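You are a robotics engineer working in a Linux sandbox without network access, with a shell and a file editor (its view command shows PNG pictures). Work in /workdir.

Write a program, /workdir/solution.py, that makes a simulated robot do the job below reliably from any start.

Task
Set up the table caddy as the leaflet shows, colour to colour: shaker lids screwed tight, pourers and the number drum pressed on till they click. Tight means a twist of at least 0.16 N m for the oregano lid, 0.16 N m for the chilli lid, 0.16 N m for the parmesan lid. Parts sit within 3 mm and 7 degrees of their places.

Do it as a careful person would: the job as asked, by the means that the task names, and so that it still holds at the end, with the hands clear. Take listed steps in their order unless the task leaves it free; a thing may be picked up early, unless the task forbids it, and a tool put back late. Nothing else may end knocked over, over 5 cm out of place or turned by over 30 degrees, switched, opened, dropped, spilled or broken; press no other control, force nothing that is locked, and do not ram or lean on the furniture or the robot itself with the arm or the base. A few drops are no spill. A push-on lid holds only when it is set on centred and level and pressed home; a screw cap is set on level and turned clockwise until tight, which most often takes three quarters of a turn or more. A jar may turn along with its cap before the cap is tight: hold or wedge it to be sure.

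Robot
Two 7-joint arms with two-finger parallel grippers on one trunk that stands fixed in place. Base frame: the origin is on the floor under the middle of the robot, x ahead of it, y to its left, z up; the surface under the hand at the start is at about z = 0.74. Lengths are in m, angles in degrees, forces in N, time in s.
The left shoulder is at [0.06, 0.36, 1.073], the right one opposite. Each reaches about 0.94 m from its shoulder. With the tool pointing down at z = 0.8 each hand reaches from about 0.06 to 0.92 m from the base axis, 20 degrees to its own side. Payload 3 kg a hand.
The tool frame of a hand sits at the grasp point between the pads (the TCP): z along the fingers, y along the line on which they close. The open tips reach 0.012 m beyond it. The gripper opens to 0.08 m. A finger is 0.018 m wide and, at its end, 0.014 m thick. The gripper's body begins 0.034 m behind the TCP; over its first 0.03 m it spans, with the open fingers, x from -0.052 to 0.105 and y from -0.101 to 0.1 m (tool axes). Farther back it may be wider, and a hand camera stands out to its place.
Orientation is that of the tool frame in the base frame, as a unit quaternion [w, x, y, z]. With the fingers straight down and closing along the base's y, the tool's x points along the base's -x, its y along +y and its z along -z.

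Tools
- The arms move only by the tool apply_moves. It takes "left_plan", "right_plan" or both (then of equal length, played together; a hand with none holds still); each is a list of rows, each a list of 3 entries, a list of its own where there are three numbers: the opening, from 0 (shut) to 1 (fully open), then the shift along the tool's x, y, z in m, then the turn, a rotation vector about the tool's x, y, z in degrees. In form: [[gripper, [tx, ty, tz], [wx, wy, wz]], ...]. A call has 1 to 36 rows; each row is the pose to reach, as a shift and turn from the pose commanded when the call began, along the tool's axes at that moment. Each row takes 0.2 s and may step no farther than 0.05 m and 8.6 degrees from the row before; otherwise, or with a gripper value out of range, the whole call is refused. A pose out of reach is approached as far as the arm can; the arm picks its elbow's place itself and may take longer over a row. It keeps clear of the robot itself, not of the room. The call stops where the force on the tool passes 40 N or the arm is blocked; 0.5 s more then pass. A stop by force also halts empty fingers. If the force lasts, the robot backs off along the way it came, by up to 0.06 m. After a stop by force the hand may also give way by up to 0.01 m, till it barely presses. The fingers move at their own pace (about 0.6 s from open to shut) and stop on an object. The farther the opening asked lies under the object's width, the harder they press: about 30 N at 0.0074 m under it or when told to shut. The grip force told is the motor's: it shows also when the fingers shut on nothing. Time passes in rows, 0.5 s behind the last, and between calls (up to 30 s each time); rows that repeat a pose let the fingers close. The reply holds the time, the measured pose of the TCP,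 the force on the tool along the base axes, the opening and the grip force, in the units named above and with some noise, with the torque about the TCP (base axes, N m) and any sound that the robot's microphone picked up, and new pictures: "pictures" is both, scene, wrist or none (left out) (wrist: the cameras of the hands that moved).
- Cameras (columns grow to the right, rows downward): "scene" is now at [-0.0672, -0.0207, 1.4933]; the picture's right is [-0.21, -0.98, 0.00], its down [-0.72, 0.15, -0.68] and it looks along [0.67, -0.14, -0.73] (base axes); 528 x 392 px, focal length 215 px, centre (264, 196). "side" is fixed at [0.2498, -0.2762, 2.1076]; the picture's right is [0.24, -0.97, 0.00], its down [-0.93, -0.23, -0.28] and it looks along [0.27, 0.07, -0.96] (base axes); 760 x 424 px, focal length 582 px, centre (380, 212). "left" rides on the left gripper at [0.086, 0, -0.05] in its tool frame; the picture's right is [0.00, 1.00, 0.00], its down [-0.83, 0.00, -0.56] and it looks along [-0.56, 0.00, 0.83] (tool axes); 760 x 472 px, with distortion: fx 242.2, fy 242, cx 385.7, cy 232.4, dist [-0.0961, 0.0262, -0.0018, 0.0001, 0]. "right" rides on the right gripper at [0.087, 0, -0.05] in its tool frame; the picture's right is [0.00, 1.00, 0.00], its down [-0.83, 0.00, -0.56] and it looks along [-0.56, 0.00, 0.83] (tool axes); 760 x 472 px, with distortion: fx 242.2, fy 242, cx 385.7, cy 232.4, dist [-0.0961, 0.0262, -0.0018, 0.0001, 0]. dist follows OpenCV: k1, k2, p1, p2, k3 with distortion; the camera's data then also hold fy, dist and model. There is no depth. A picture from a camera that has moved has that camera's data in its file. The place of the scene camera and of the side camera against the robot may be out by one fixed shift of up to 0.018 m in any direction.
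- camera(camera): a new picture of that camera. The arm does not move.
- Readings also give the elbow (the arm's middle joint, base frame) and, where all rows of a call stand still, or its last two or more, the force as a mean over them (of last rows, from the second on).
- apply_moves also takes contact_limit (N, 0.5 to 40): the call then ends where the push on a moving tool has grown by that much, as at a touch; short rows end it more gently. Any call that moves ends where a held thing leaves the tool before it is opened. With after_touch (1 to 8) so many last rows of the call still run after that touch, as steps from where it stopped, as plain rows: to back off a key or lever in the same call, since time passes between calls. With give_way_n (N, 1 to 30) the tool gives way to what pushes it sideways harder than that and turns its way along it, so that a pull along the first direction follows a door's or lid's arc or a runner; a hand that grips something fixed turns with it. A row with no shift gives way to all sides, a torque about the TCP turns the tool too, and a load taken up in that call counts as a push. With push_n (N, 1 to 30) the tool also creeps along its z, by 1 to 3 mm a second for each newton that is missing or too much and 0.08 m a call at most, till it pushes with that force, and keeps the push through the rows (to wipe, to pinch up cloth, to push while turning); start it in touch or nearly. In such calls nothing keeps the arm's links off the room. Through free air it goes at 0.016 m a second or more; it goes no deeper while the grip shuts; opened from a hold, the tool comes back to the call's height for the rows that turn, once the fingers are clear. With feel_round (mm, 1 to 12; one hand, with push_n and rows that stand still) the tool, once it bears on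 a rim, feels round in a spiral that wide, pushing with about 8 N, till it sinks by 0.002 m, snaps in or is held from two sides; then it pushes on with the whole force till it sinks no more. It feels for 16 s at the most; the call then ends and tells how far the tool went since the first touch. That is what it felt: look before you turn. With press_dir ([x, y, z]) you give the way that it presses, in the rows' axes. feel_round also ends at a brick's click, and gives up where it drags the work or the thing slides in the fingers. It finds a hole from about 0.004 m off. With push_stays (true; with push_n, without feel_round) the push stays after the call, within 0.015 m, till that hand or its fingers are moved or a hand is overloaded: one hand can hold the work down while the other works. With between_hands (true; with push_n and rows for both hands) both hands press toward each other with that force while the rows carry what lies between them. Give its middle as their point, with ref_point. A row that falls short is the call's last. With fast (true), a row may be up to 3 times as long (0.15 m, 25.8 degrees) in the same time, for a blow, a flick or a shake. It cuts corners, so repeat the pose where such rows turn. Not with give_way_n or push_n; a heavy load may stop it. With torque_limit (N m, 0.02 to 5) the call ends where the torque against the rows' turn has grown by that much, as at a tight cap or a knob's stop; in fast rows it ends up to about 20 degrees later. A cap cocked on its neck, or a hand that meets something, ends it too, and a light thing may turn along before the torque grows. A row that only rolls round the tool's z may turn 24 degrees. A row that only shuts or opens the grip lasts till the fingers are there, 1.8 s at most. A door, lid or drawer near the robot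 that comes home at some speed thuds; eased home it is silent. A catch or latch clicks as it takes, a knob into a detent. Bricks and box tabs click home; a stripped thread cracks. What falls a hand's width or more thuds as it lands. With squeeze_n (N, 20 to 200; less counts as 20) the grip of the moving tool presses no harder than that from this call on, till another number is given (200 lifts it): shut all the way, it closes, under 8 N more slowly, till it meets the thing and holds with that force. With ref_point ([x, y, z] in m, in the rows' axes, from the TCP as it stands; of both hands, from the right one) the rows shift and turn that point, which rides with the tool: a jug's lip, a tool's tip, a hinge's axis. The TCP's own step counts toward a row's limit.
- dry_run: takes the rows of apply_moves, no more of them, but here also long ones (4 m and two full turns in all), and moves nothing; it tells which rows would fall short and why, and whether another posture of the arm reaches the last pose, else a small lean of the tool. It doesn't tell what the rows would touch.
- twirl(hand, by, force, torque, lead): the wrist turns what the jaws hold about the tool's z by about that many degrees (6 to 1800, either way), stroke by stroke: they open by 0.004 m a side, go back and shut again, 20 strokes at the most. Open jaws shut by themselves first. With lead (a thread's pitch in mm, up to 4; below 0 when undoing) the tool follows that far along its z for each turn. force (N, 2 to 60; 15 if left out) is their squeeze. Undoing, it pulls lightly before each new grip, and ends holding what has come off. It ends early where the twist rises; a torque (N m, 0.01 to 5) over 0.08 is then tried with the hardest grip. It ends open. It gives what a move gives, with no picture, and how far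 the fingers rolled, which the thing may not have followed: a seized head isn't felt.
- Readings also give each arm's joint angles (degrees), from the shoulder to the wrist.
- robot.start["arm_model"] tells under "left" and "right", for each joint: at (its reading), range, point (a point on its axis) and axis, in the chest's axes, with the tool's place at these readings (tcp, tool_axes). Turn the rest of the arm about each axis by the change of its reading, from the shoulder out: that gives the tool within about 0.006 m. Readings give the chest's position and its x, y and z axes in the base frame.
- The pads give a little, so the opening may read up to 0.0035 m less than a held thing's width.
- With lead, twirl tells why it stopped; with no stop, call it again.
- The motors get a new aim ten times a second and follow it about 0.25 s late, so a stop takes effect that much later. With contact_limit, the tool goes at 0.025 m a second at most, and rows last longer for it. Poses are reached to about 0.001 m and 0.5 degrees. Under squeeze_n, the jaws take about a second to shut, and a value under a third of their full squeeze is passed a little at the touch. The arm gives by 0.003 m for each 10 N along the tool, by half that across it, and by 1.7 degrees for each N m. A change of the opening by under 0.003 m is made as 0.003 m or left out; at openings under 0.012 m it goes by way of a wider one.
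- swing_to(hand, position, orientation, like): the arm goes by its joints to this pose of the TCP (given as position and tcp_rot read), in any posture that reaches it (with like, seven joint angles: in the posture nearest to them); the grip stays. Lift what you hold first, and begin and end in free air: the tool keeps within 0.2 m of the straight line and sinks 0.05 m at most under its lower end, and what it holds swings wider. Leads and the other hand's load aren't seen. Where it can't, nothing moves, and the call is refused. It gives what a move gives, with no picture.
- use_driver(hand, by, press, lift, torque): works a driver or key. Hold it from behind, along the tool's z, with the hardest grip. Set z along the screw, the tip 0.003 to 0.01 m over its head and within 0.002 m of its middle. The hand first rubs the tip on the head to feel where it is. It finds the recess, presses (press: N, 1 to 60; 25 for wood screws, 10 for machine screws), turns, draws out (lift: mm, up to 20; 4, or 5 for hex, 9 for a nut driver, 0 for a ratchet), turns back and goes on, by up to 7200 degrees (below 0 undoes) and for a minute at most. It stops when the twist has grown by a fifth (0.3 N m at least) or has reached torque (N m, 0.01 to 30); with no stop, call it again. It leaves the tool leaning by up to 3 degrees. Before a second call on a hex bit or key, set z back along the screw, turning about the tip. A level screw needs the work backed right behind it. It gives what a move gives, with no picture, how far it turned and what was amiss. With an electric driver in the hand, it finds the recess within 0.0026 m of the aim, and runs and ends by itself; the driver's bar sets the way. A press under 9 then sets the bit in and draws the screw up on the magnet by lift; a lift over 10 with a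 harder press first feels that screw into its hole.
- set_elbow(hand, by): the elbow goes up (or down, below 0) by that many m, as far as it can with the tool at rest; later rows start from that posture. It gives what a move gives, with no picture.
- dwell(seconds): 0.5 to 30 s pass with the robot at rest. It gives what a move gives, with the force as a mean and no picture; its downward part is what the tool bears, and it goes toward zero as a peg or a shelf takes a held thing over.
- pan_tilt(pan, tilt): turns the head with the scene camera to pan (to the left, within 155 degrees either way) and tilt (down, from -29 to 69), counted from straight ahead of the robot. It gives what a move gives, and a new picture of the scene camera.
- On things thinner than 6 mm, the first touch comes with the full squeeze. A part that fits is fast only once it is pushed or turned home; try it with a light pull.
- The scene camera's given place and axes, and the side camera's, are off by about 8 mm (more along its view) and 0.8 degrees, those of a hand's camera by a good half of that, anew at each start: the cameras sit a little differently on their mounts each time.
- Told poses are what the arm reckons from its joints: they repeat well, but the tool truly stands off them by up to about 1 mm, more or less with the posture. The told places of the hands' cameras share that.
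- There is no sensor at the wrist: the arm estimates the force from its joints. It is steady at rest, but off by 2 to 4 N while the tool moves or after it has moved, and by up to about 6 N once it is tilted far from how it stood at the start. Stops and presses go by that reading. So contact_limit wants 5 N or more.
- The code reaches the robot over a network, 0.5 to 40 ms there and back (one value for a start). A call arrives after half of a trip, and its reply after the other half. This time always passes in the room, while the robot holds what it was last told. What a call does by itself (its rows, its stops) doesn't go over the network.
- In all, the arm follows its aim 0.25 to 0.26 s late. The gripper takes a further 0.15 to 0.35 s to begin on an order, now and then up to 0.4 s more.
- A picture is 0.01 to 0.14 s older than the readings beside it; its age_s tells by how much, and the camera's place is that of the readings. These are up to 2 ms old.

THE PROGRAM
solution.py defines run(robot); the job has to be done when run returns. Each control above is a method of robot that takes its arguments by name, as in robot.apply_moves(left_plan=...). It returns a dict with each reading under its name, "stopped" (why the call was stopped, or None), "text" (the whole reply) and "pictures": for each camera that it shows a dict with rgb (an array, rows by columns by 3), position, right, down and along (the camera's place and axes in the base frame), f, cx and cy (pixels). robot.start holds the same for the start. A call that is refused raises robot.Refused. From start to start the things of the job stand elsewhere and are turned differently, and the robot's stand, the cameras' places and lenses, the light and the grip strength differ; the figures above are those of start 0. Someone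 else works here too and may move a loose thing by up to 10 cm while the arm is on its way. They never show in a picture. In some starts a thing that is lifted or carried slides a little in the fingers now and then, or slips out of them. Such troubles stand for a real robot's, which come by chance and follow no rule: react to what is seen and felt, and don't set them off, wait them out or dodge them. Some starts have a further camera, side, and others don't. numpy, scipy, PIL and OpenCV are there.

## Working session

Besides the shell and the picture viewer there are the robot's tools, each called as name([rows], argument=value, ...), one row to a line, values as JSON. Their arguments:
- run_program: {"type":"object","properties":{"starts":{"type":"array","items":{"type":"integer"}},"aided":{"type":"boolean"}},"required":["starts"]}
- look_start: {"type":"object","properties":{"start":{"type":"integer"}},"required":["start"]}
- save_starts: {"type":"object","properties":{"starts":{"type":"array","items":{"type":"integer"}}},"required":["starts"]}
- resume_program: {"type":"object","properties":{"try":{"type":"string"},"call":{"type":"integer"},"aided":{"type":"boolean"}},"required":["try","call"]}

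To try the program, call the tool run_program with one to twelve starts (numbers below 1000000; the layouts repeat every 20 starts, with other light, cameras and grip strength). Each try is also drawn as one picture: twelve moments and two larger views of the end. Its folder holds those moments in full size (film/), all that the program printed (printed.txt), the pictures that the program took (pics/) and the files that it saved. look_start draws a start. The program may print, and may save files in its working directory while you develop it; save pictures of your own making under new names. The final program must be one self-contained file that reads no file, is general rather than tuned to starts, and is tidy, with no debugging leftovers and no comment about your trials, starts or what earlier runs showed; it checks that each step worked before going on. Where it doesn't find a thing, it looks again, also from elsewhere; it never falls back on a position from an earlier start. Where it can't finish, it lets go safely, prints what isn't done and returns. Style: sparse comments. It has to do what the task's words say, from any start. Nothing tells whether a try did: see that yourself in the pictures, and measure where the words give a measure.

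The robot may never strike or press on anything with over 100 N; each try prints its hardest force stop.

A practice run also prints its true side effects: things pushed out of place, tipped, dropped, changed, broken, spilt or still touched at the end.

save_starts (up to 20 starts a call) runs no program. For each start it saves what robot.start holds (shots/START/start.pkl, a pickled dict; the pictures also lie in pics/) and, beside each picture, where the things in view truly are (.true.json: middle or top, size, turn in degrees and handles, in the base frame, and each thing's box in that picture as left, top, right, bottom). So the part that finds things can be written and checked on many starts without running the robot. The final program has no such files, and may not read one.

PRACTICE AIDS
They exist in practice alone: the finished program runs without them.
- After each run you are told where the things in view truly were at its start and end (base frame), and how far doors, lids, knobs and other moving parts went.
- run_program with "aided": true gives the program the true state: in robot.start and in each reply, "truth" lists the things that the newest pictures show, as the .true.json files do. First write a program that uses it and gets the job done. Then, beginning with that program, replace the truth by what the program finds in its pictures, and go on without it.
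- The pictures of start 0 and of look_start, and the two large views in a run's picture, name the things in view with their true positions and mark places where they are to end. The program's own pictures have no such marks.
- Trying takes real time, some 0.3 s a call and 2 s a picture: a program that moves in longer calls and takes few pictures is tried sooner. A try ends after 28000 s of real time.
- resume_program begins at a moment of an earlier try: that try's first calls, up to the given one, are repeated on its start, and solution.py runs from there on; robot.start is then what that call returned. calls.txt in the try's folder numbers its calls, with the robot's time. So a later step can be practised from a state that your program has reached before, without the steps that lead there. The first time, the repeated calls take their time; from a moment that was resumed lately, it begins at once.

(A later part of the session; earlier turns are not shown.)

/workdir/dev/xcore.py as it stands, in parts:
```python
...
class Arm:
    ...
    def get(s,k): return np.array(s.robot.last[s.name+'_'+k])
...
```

```bash
cd /workdir; cat dev/kin.py dev/xcore.py dev/tv.py; cat /tmp/t2.py; cat dev/x4.py
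```

```text
import numpy as np
from scipy.spatial.transform import Rotation as Rot
DOWN=np.diag([-1.,1.,-1.])
def rz(a): return Rot.from_euler('z',a,degrees=True).as_matrix()
def ry(a): return Rot.from_euler('y',a,degrees=True).as_matrix()
class Kin:
    def __init__(s,start,name):
        m=start['arm_model'][name]
        s.q0=np.radians(m['at']); s.lim=np.radians(m['range'])
        s.pt=np.array(m['point'])+start['chest position']; s.ax=np.array(m['axis']); s.ax/=np.linalg.norm(s.ax,axis=1,keepdims=True)
        s.tcp=np.array(m['tcp'])+start['chest position']; s.R=Rot.from_matrix(np.array(m['tool_axes']).T).as_matrix()
        s.K=np.array([np.cross(np.eye(3),a) for a in s.ax]); s.K2=s.K@s.K
    def fk(s,q):
        n=len(q); R=np.broadcast_to(np.eye(3),(n,3,3)); t=np.zeros((n,3)); pts=[]; axs=[]
        for j in range(7):
            pts.append(R@s.pt[j]+t); axs.append(R@s.ax[j]); d=(q[:,j]-s.q0[j])[:,None,None]
            R=R@(np.eye(3)+np.sin(d)*s.K[j]+(1-np.cos(d))*s.K2[j]); t=pts[-1]-R@s.pt[j]
        return R@s.tcp+t,R@s.R,np.stack(pts,1),np.stack(axs,1)
    def ik(s,p,R,q,iters=40,margin=3):
        q=np.array(q); lo,hi=s.lim[:,0]+np.radians(margin),s.lim[:,1]-np.radians(margin)
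        for i in range(iters):
            a,A,pts,axs=s.fk(q)
            e=np.hstack([p-a,0.3*Rot.from_matrix(R@A.transpose(0,2,1)).as_rotvec()])
            J=np.concatenate([np.cross(axs,a[:,None]-pts),0.3*axs],2).transpose(0,2,1)
            for k in range(2):
                dq=(J.transpose(0,2,1)@np.linalg.solve(J@J.transpose(0,2,1)+2e-4*np.eye(6),e[...,None]))[...,0]
                J=J*~(((q<=lo+1e-6)&(dq<0))|((q>=hi-1e-6)&(dq>0)))[:,None]
            q=np.clip(q+dq*np.minimum(1,0.4/(abs(dq).max(1,keepdims=True)+1e-9)),lo,hi)
        return q,np.linalg.norm(e,axis=1)
import numpy as np, cv2, pickle, time
from scipy.spatial.transform import Rotation as Rot
np.set_printoptions(precision=4,suppress=True,linewidth=200)
LOG=[]
class Rec:
    def __init__(s,robot): s.robot=robot; s.start=robot.start; s.Refused=robot.Refused; s.last=robot.start
    def __getattr__(s,n):
        def f(**kw):
            t=time.time(); r=getattr(s.robot,n)(**kw); LOG.append((n,kw,r,time.time()-t))
            if 'left_position' in r: s.last=r
            return r
        return f
def save(): pickle.dump(LOG,open('log.pkl','wb'))
class Arm:
    def __init__(s,robot,name):
        s.robot=robot; s.name=name; s.kin=Kin(robot.start,name); s.g=1.0; s.sync()
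        s.home=np.radians([20,-10,0,125,0,65,20] if name=='left' else [20,-10,0,125,0,65,20])
    def get(s,k): return np.array(s.robot.last[s.name+'_'+k])
    def sync(s): s.p=s.get('position'); s.R=qmat(s.get('tcp_rot'))
    def go(s,p=None,R=None,g=None,step=0.04,astep=8,hold=0,**kw):
        p=s.p if p is None else np.array(p,float); R=s.R if R is None else R; g=s.g if g is None else g
        while True:
            d=s.R.T@(p-s.p); w=Rot.from_matrix(s.R.T@R).as_rotvec(degrees=True)
            n=int(max(1,np.ceil(np.linalg.norm(d)/step),np.ceil(np.linalg.norm(w)/astep)))
            m=min(n,36-hold)
            rows=[[g,list(d*i/n),list(w*i/n)] for i in range(1,m+1)]
            rows+=[rows[-1]]*hold
            r=s.robot.apply_moves(**{s.name+'_plan':rows},**kw); s.g=g
            if r['stopped'] or 'out of reach' in r['text']:
                s.sync(); break
            s.p=s.p+s.R@(d*m/n); s.R=s.R@Rot.from_rotvec(w*m/n,degrees=True).as_matrix()
            if 'push_n' in kw: s.sync()
            if m==n: break
        return r
    def fine(s,p,R=None,**kw):
        R=s.R if R is None else R
        r=s.go(p,R,hold=1,**kw); e=p-s.get('position'); E=R@qmat(s.get('tcp_rot')).T
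        print('  fine err',e*1000,Rot.from_matrix(E).as_rotvec(degrees=True),end='')
        r=s.go(s.p+e,E@s.R,hold=1); print(' ->',(p-s.get('position'))*1000,Rot.from_matrix(R@qmat(s.get('tcp_rot')).T).as_rotvec(degrees=True))
    def swing(s,p,R):
        q0=np.tile(s.home,(3,1)); q0[:,6]+=[0,-2,2]
        q,e=s.kin.ik(np.array(p),np.tile(R,(3,1,1)),q0); k=np.argmin((e>5e-4)*100+abs(q[:,6]+0.8)); x=Rot.from_matrix(R).as_quat()
        r=s.robot.swing_to(hand=s.name,position=list(p),orientation=[x[3],*x[:3]],like=list(np.degrees(q[k])))
        print('swing',np.degrees(q[k]).round(0),s.get('joint angles').round(0),(s.get('position')-p)*1000); s.p=np.array(p,float); s.R=R
    def show(s,tag='',names=()):
        r=s.robot.last; T={t['name']:t for t in r.get('truth',[])}
        extra=[l for l in r['text'].split('\n') if not l.startswith(('left_','right_','chest','head','time_s','left joints','right joints','pictures'))]
        print(f"[{len(LOG)}] {tag} t={r['time_s']} p={s.get('position')} dev={((s.get('position')-s.p)*1000).round(1)} F={r.get(s.name+'_mean force',s.get('contact_force'))} M={s.get('moment')} w={s.get('gripper_width')} g={s.get('grip_force')}",[(T[n]['centre'],T[n]['yaw'],T[n]['tilt']) for n in names if n in T],extra)
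def tool(az,tilt,flip=0): return rz(az)@ry(-tilt)@rz(180*flip)@DOWN
def lookpose(tgt,az,tilt,dist):
    Rt=tool(az,tilt); return np.array(tgt)-Rt@np.array([-0.56,0,0.83])*dist-Rt@np.array([0.087,0,-0.05]),Rt
WELLS=np.array([[-.098,.048,.02465],[.098,.048,.02465],[-.098,-.048,.02267],[-.033,-.048,.02267],[.033,-.048,.02267],[.098,-.048,.01668]])
RECTS=np.array([[0,0.006,.0103,.0103],[0,.056,.05144,.01644],[0,0,.135,.084]])
def caddy_model():
    P=[];T=[];N=[];K=[]
    for x,y,r in WELLS:
        a=np.linspace(0,2*np.pi,40,endpoint=False); c,s=np.cos(a),np.sin(a)
        P.append(np.stack([x+r*c,y+r*s,0*a],1));T.append(np.stack([-s,c,0*a],1));N.append(np.stack([c,s,0*a],1));K+=[0]*40
    for j,(x,y,a,b) in enumerate(RECTS):
        for n in ([1,0],[-1,0],[0,1],[0,-1]):
            n=np.array(n+[0.]); t=np.array([-n[1],n[0],0]); L=abs(t@[a,b,0])-0.002; u=np.linspace(-L,L,max(6,int(L/0.003)))
            P.append(np.array([x,y,0])+n*[a,b,0]+u[:,None]*t);T.append(np.tile(t,(len(u),1)));N.append(np.tile(n,(len(u),1)));K+=[j//2]*len(u)
    return np.vstack(P),np.vstack(T),np.vstack(N),np.array(K)
def fit_caddy(pics,x,free=np.r_[0,1,2,4:10],reaches=(14,8,4,2,2)):
    from scipy.optimize import least_squares
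    V=[View(p) for p in pics]; P0,T0,N0,K=caddy_model(); x=np.array(x,float)
    def world(x): R=rz(x[2]); return P0@R.T+[x[0],x[1],x[3]],T0@R.T,N0@R.T
    for reach in reaches:
        obs=[]
        for v in V:
            v.set(x[4:10]); P,T,N=world(x); im=v.rgb.astype(np.float32)
            ok0,u0,n0=edges(v,im[...,0],np.stack([P,T],1),N,reach,minstep=5)
            ok1,u1,n1=edges(v,im[...,2]-im[...,0],np.stack([P,T],1),N,reach,minstep=8)
            obs.append((np.where(K==0,ok0,ok1&(((P-v.p)*N).sum(1)>0)),np.where(K[:,None]==0,u0,u1),n0))
        def res(y):
            z=x.copy(); z[free]=y; P,T,N=world(z); out=[]
            for v,(ok,u,n) in zip(V,obs):
                v.set(z[4:10]); out.append(((v.proj(P[ok])-u[ok])*n[ok]).sum(1))
            return np.concatenate(out)
        s=least_squares(res,x[free],loss='cauchy',f_scale=max(0.3,reach/6),x_scale='jac'); x[free]=s.x
    print('caddy',len(s.fun),np.median(abs(s.fun)).round(3),x[:4],x[4:7]*1000,np.degrees(x[7:10]))
    return x
import os; os.environ['OPENBLAS_NUM_THREADS']='1'
import sys,pickle,time,json,glob
exec(open('/workdir/src/p1.py').read()+open('/workdir/src/p2.py').read())
np.set_printoptions(precision=2,suppress=True,linewidth=200)
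def qpose(r,h):
    q=r[h+'_tcp_rot']; return frame(r[h+'_position'],Rotation.from_quat([*q[1:],q[0]]).as_rotvec(degrees=True))
def load12(s):
    L=pickle.load(open(f'/workdir/runs/012_start{s}/log.pkl','rb'))
    st=pickle.load(open(f'/workdir/shots/{s}/start.pkl','rb')) if L[0][0]!='start' else L[0][2]
    cams={h:Camera(st['pictures'][h],qpose(st,h)) for h in('left','right')}
    V={h:[] for h in cams}; last=st; T={}
    for n,kw,r,dt in L:
        if n=='camera': h=kw['camera']; V[h].append(View(cams[h],r['pictures'][h],last[h+'_position'],last[h+'_gripper_width']))
        else: last=r
        for t in r.get('truth',[]): T[t['name']]=t
    for h in cams: cams[h].balance_on_table(V[h][:3])
    return cams,V,T
def tpose(t,body):
    c=np.array(t['centre'])
    if t['tilt']>80: R=spin(t['yaw'])@pitch(90)
    else: R=spin(t['yaw'])
    return frame(c)@R@up(-body.height/2)
def draw(view,bodies,mask=True,reach=3):
    im=view.rgb.copy()
    if mask: im[view.clear==0]//=2
    for b in bodies:
        for piece in b.outline(carry(inverse(b.pose),view.pose[:3,3])[0]):
            for u in view.project(carry(b.pose,piece[1])):
                if abs(u).max()<2000: cv2.circle(im,(int(round(u[0])),int(round(u[1]))),0,(255,255,0))
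    return im
def sheet(ims,name,cols=2):
    ims=list(ims)
    while len(ims)%cols: ims.append(np.zeros_like(ims[0]))
    cv2.imwrite(name,np.vstack([np.hstack(ims[i:i+cols]) for i in range(0,len(ims),cols)])[...,::-1])
def calibrated(s):
    cams,V,T=load12(s); c=Caddy(); vs=V['left'][:3]+V['right'][:3]; [v.hide([]) for v in vs]; global TOP; TOP=table_top(vs); sc,c.pose=find(c,vs,[],False,TOP); P={}
    for h in cams:
        for v in V[h]: v.hide([])
        P[h]=align(c,c.pose,V[h][3:],(.01,.01,.001,0,0,3),reaches=(14,10,6,3,2),mount=(.006,)*3+(.6,)*3).pose
    c.pose=P['left'].copy(); c.pose[:3,3]=np.r_[(P['left'][:2,3]+P['right'][:2,3])/2,TABLE]
    for h in cams:
        for v in V[h]: v.hand[:3,3]+=c.pose[:3,3]-P[h][:3,3]
    return cams,V['left']+V['right'],T,c
def perr(b,t):
    d=(b.centre()-t['centre'])*1e3; ax=b.pose[:3,2] if tilt_of(b.pose)>45 else b.pose[:3,0]
    a=(np.degrees(np.arctan2(ax[1],ax[0]))-t['yaw']+180)%360-180
    if b.turns==2: a=(a+90)%180-90
    return d,(a if b.turns or tilt_of(b.pose)>45 else 0)
exec(open('/workdir/dev/tv.py').read())
for s in map(int,sys.argv[1:]):
    cams,views,T,c=calibrated(s); t0=time.time()
    known=[c]; out=f'{s}: {TOP.min(0)[0]} {TOP.max(0)[0]} '
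    for b in [Leaflet(),*make_parts().values()]:
        if b.name=='leaflet':
            for v in views: v.hide(known)
            m=Matcher(b,views[:3]+views[7:10],b.stance(False)); b.pose=m.search(frame((c.pose[0,3]+.33,c.pose[1,3],TABLE),(0,0,-90)),(.1,12),7,200); sc=m.rate(b.pose[None])[0][0]
        else: sc,b.pose=find(b,views,known,b.lying,TOP)
        nm=''.join(w[:2] for w in b.name.split())
        if b.pose is None: out+=f'{nm} NONE; '; continue
        known.append(b)
        if b.name in T: d,a=perr(b,T[b.name]); out+=f'{nm} {sc:.2f} {np.hypot(*d[:2]):.0f}'+(f' a{a:.0f}' if a else '')+'; '
        else: out+=f'{nm} {sc:.2f} {b.pose[:2,3]}; '
    print(out,'%.1f'%(time.time()-t0))
for v in views: v.hide([])
sheet([draw(views[i],known) for i in (0,1,2,7,8,9)],'/workdir/v/a.png')
def run(robot):
    robot=Rec(robot)
    try: main(robot)
    finally: save()
def main(robot):
    T={t['name']:t for t in robot.start['truth']}
    L=Arm(robot,'left'); R=Arm(robot,'right')
    c=np.array(T['table caddy']['centre'])
    L.swing([0.36,0.42,1.1],DOWN)
    for A,sg in((R,-1),(L,1)):
        for p,Rt in (([.40,sg*.30,1.05],tool(0,0)),([.58,sg*.08,1.08],tool(0,-10)),([.66,sg*.38,1.06],tool(-sg*60,0))):
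            A.swing(p,Rt); robot.camera(camera=A.name)
        for i,(az,tilt,d) in enumerate([(-sg*30,-15,0.27),(-sg*100,-10,0.28),(sg*40,0,0.29),(-sg*30,15,0.34)]):
            p,Rt=lookpose(c,az,tilt,d)
            A.swing(p,Rt); robot.camera(camera=A.name)
        A.swing([0.36,sg*0.42,1.1],DOWN)
    LOG.insert(0,('start',{},robot.start,0))
```

View /workdir/start0/pics/000_side.png

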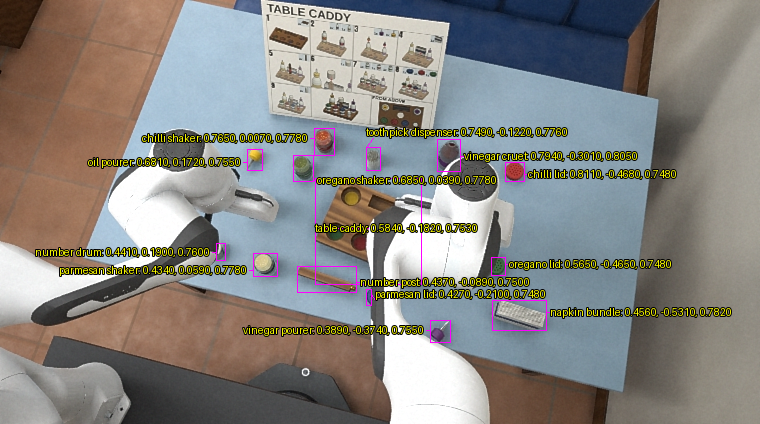

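View /workdir/start0/pics/000_left.png

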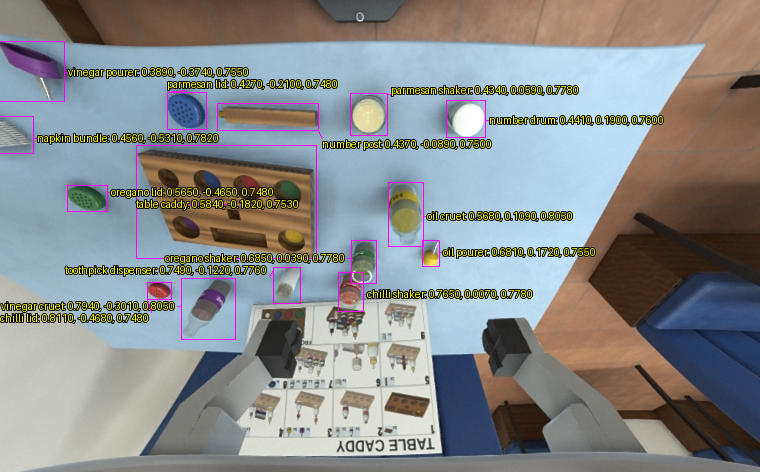

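```bash
cd /workdir; ls v runs shots/0 shots/0/pics; python3 - <<'E'
import json,glob
T={}
for f in glob.glob('shots/0/pics/*.true.json'):
    d=json.load(open(f))
    for t in (d if isinstance(d,list) else d.get('things',d)): T[t['name']]=t
for t in T.values(): print({k:v for k,v in t.items() if k!='box'})
E
cat dev/x3.py
```

```text
runs:
002_start4
003_start4
004_start0
005_start12
005_start17
006_start17
007_start17
008_start17
009_start17
010_start17
011_start17
012_start1
012_start11
012_start13
012_start16
012_start18
012_start19
012_start2
012_start3
012_start4
012_start6
012_start8
012_start9

shots/0:
pics
start.pkl

shots/0/pics:
000_left.json
000_left.png
000_left.true.json
000_right.json
000_right.png
000_right.true.json
000_scene.json
000_scene.png
000_scene.true.json
000_side.json
000_side.png
000_side.true.json

v:
a.png
b.png
c.png
side0.png
side1.png
{'name': 'table caddy', 'centre': [0.584, -0.182, 0.753], 'size': [0.27, 0.168, 0.026], 'yaw': -99.0, 'tilt': 0, 'foot_top_z': [0.74, 0.766]}
{'name': 'oil cruet', 'centre': [0.568, 0.109, 0.805], 'size': [0.048, 0.048, 0.13], 'yaw': 157.0, 'tilt': 0, 'foot_top_z': [0.74, 0.87]}
{'name': 'vinegar cruet', 'centre': [0.794, -0.301, 0.805], 'size': [0.048, 0.048, 0.13], 'yaw': -23.0, 'tilt': 0, 'foot_top_z': [0.74, 0.87]}
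{'name': 'oregano shaker', 'centre': [0.685, 0.039, 0.778], 'size': [0.044, 0.044, 0.076], 'yaw': -34.0, 'tilt': 0, 'foot_top_z': [0.74, 0.816]}
{'name': 'chilli shaker', 'centre': [0.765, 0.007, 0.778], 'size': [0.044, 0.044, 0.076], 'yaw': 69.0, 'tilt': 0, 'foot_top_z': [0.74, 0.816]}
{'name': 'parmesan shaker', 'centre': [0.434, 0.059, 0.778], 'size': [0.044, 0.044, 0.076], 'yaw': -84.0, 'tilt': 0, 'foot_top_z': [0.74, 0.816]}
{'name': 'toothpick dispenser', 'centre': [0.749, -0.122, 0.776], 'size': [0.032, 0.032, 0.072], 'yaw': -136.0, 'tilt': 0, 'foot_top_z': [0.74, 0.812]}
{'name': 'napkin bundle', 'centre': [0.456, -0.531, 0.782], 'size': [0.1, 0.03, 0.085], 'yaw': -94.0, 'tilt': 0, 'foot_top_z': [0.74, 0.825]}
{'name': 'number post', 'centre': [0.437, -0.089, 0.75], 'size': [0.02, 0.02, 0.142], 'yaw': 86.0, 'tilt': 90, 'foot_top_z': [0.74, 0.76]}
{'name': 'oil pourer', 'centre': [0.681, 0.172, 0.755], 'size': [0.03, 0.03, 0.052], 'yaw': 168.0, 'tilt': 90, 'foot_top_z': [0.74, 0.77]}
{'name': 'vinegar pourer', 'centre': [0.389, -0.374, 0.755], 'size': [0.03, 0.03, 0.052], 'yaw': -28.0, 'tilt': 90, 'foot_top_z': [0.74, 0.77]}
{'name': 'oregano lid', 'centre': [0.565, -0.465, 0.748], 'size': [0.045, 0.045, 0.016], 'yaw': 34.0, 'tilt': 0, 'foot_top_z': [0.74, 0.756]}
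{'name': 'chilli lid', 'centre': [0.811, -0.468, 0.748], 'size': [0.045, 0.045, 0.016], 'yaw': -29.0, 'tilt': 0, 'foot_top_z': [0.74, 0.756]}
{'name': 'parmesan lid', 'centre': [0.427, -0.21, 0.748], 'size': [0.045, 0.045, 0.016], 'yaw': -134.0, 'tilt': 0, 'foot_top_z': [0.74, 0.756]}
{'name': 'number drum', 'centre': [0.441, 0.19, 0.76], 'size': [0.042, 0.042, 0.04], 'yaw': 125.0, 'tilt': 0, 'foot_top_z': [0.74, 0.78]}
def run(robot):
    robot=Rec(robot)
    try: main(robot)
    finally: save()
def brief(R,tag,n=8):
    r=R.robot.last
    extra=[l for l in r['text'].split('\n') if not l.startswith(('left_','right_','chest','head','time_s','left joints','right joints','pictures'))]
    M=[];Ml=[];F=[]
    for i in range(n):
        r=R.robot.dwell(seconds=0.5); M.append(R.get('moment')); Ml.append(r['left_moment']); F.append(r.get('right_mean force',R.get('contact_force')))
    T={t['name']:t for t in r['truth']}; a,b,c=T['oregano shaker'],T['oregano lid'],T['table caddy']
    print(len(LOG),tag,'F',np.mean(F,0).round(1),'M',np.mean(M,0)[2].round(3),np.mean(Ml,0)[2].round(3),'sh',a['yaw'],a['tilt'],'lid',b['yaw'],b['centre'][2],'rel',(b['yaw']-a['yaw']-126)%-360,[e[:70] for e in extra])
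def main(robot):
    R=Arm(robot,'right'); L=Arm(robot,'left'); R.g=0
    R.R=tool(-30,30); z=R.get('position')[2]+0.0003
    R.p=np.array([0.5165,0.092,R.get('position')[2]-0.0082])
    R.go([0.5165,0.092,z],step=0.003); R.go(g=0.8,hold=1); R.go(R.p+[0,0,0.025]); R.go(g=0.36,hold=2)
    c=np.array([0.516,0.0922,0.829+0.0149])
    def stroke(a0,a1,d,tag,**kw):
        R.go(c+[0,0,0.004],tool(a0,30)); R.go(c-[0,0,d],step=0.003,hold=1); f=R.robot.last.get('right_mean force'); dev=(R.get('position')-c)*1000
        R.go(R=tool(a1,30),astep=8,hold=1,**kw); brief(R,tag+' '+str(f)+str(dev.round(1)),1); print('   ',((R.get('position')-c)*1000).round(1),R.get('gripper_width'),[t['centre'] for t in robot.last['truth'] if t['name']=='table caddy'])
        R.go(c+[0,0,0.004],step=0.006)
    stroke(-30,30,0.007,'undo')
    stroke(30,-30,0.005,'d5')
    stroke(30,-30,0.008,'d8')
    stroke(30,-30,0.011,'d11')
    stroke(30,-30,0.013,'d13')
    stroke(-30,30,0.013,'undo13')
    R.go(c+[0,0,0.002],tool(30,30))
    R.go(hold=6,push_n=30,press_dir=list(R.R.T@[0,0,-1])); brief(R,'pushn',1); R.R=tool(30,30); R.show()
    R.go(R=tool(-30,30),astep=5,hold=1,push_n=30,press_dir=list(R.R.T@[0,0,-1])); brief(R,'pushn turn',1); R.show()
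    R.go(R.p+[0,0,0.03],hold=2); R.show()
```

```bash
cd /workdir; ls runs/004_start0 runs/004_start0/pics | head -70; cat runs/004_start0/calls.txt | head -40 | cut -c1-200
```

```text
runs/004_start0:
calls.txt
film
film.png
log.pkl
pics
printed.txt
solution.py

runs/004_start0/pics:
000_left.json
000_left.png
000_right.json
000_right.png
000_scene.json
000_scene.png
000_side.json
000_side.png
004_right.json
004_right.png
007_right.json
007_right.png
010_right.json
010_right.png
013_right.json
013_right.png
017_right.json
017_right.png
018_right.json
018_right.png
019_right.json
019_right.png
021_right.json
021_right.png
022_right.json
022_right.png
023_right.json
023_right.png
027_left.json
027_left.png
029_left.json
029_left.png
033_right.json
033_right.png
034_right.json
034_right.png
038_left.json
038_left.png
040_left.json
040_left.png
043_left.json
043_left.png
045_left.json
045_left.png
048_left.json
048_left.png
050_left.json
050_left.png
053_right.json
053_right.png
055_right.json
055_right.png
058_right.json
058_right.png
060_right.json
060_right.png
064_right.json
064_right.png
065_right.json
065_right.png
1 1.4 s apply_moves
2 2.2 s apply_moves
3 3.3 s apply_moves
4 6.8 s apply_moves
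5 9.7 s apply_moves
6 10.8 s apply_moves
7 16.0 s apply_moves
8 17.1 s apply_moves
9 21.1 s apply_moves
10 22.2 s apply_moves
11 24.5 s apply_moves
12 27.6 s apply_moves
13 30.0 s apply_moves
14 31.9 s apply_moves
15 35.3 s apply_moves
16 37.2 s apply_moves
17 39.3 s apply_moves
18 42.7 s apply_moves
19 44.8 s apply_moves
20 45.5 s apply_moves
21 48.5 s apply_moves
22 50.6 s apply_moves
23 51.5 s apply_moves
24 53.6 s apply_moves
25 56.5 s apply_moves
26 59.0 s apply_moves
27 59.9 s apply_moves
28 61.9 s apply_moves
29 65.2 s apply_moves
30 67.7 s apply_moves
31 68.6 s apply_moves
32 69.3 s apply_moves
33 71.3 s apply_moves
34 73.8 s apply_moves
35 74.7 s apply_moves
36 75.4 s apply_moves
37 77.5 s apply_moves
38 80.4 s apply_moves
39 81.2 s apply_moves
40 82.0 s apply_moves
```

```bash
cd /workdir; python3 - <<'E'
import cv2,numpy as np
ims=[cv2.imread(f'runs/004_start0/pics/{n}.png') for n in ('004_right','007_right','038_left','040_left','043_left','048_left')]
cv2.imwrite('v/a.png',np.vstack([np.hstack(ims[i:i+2]) for i in (0,2,4)]))
E
```

```text
(no output)
```

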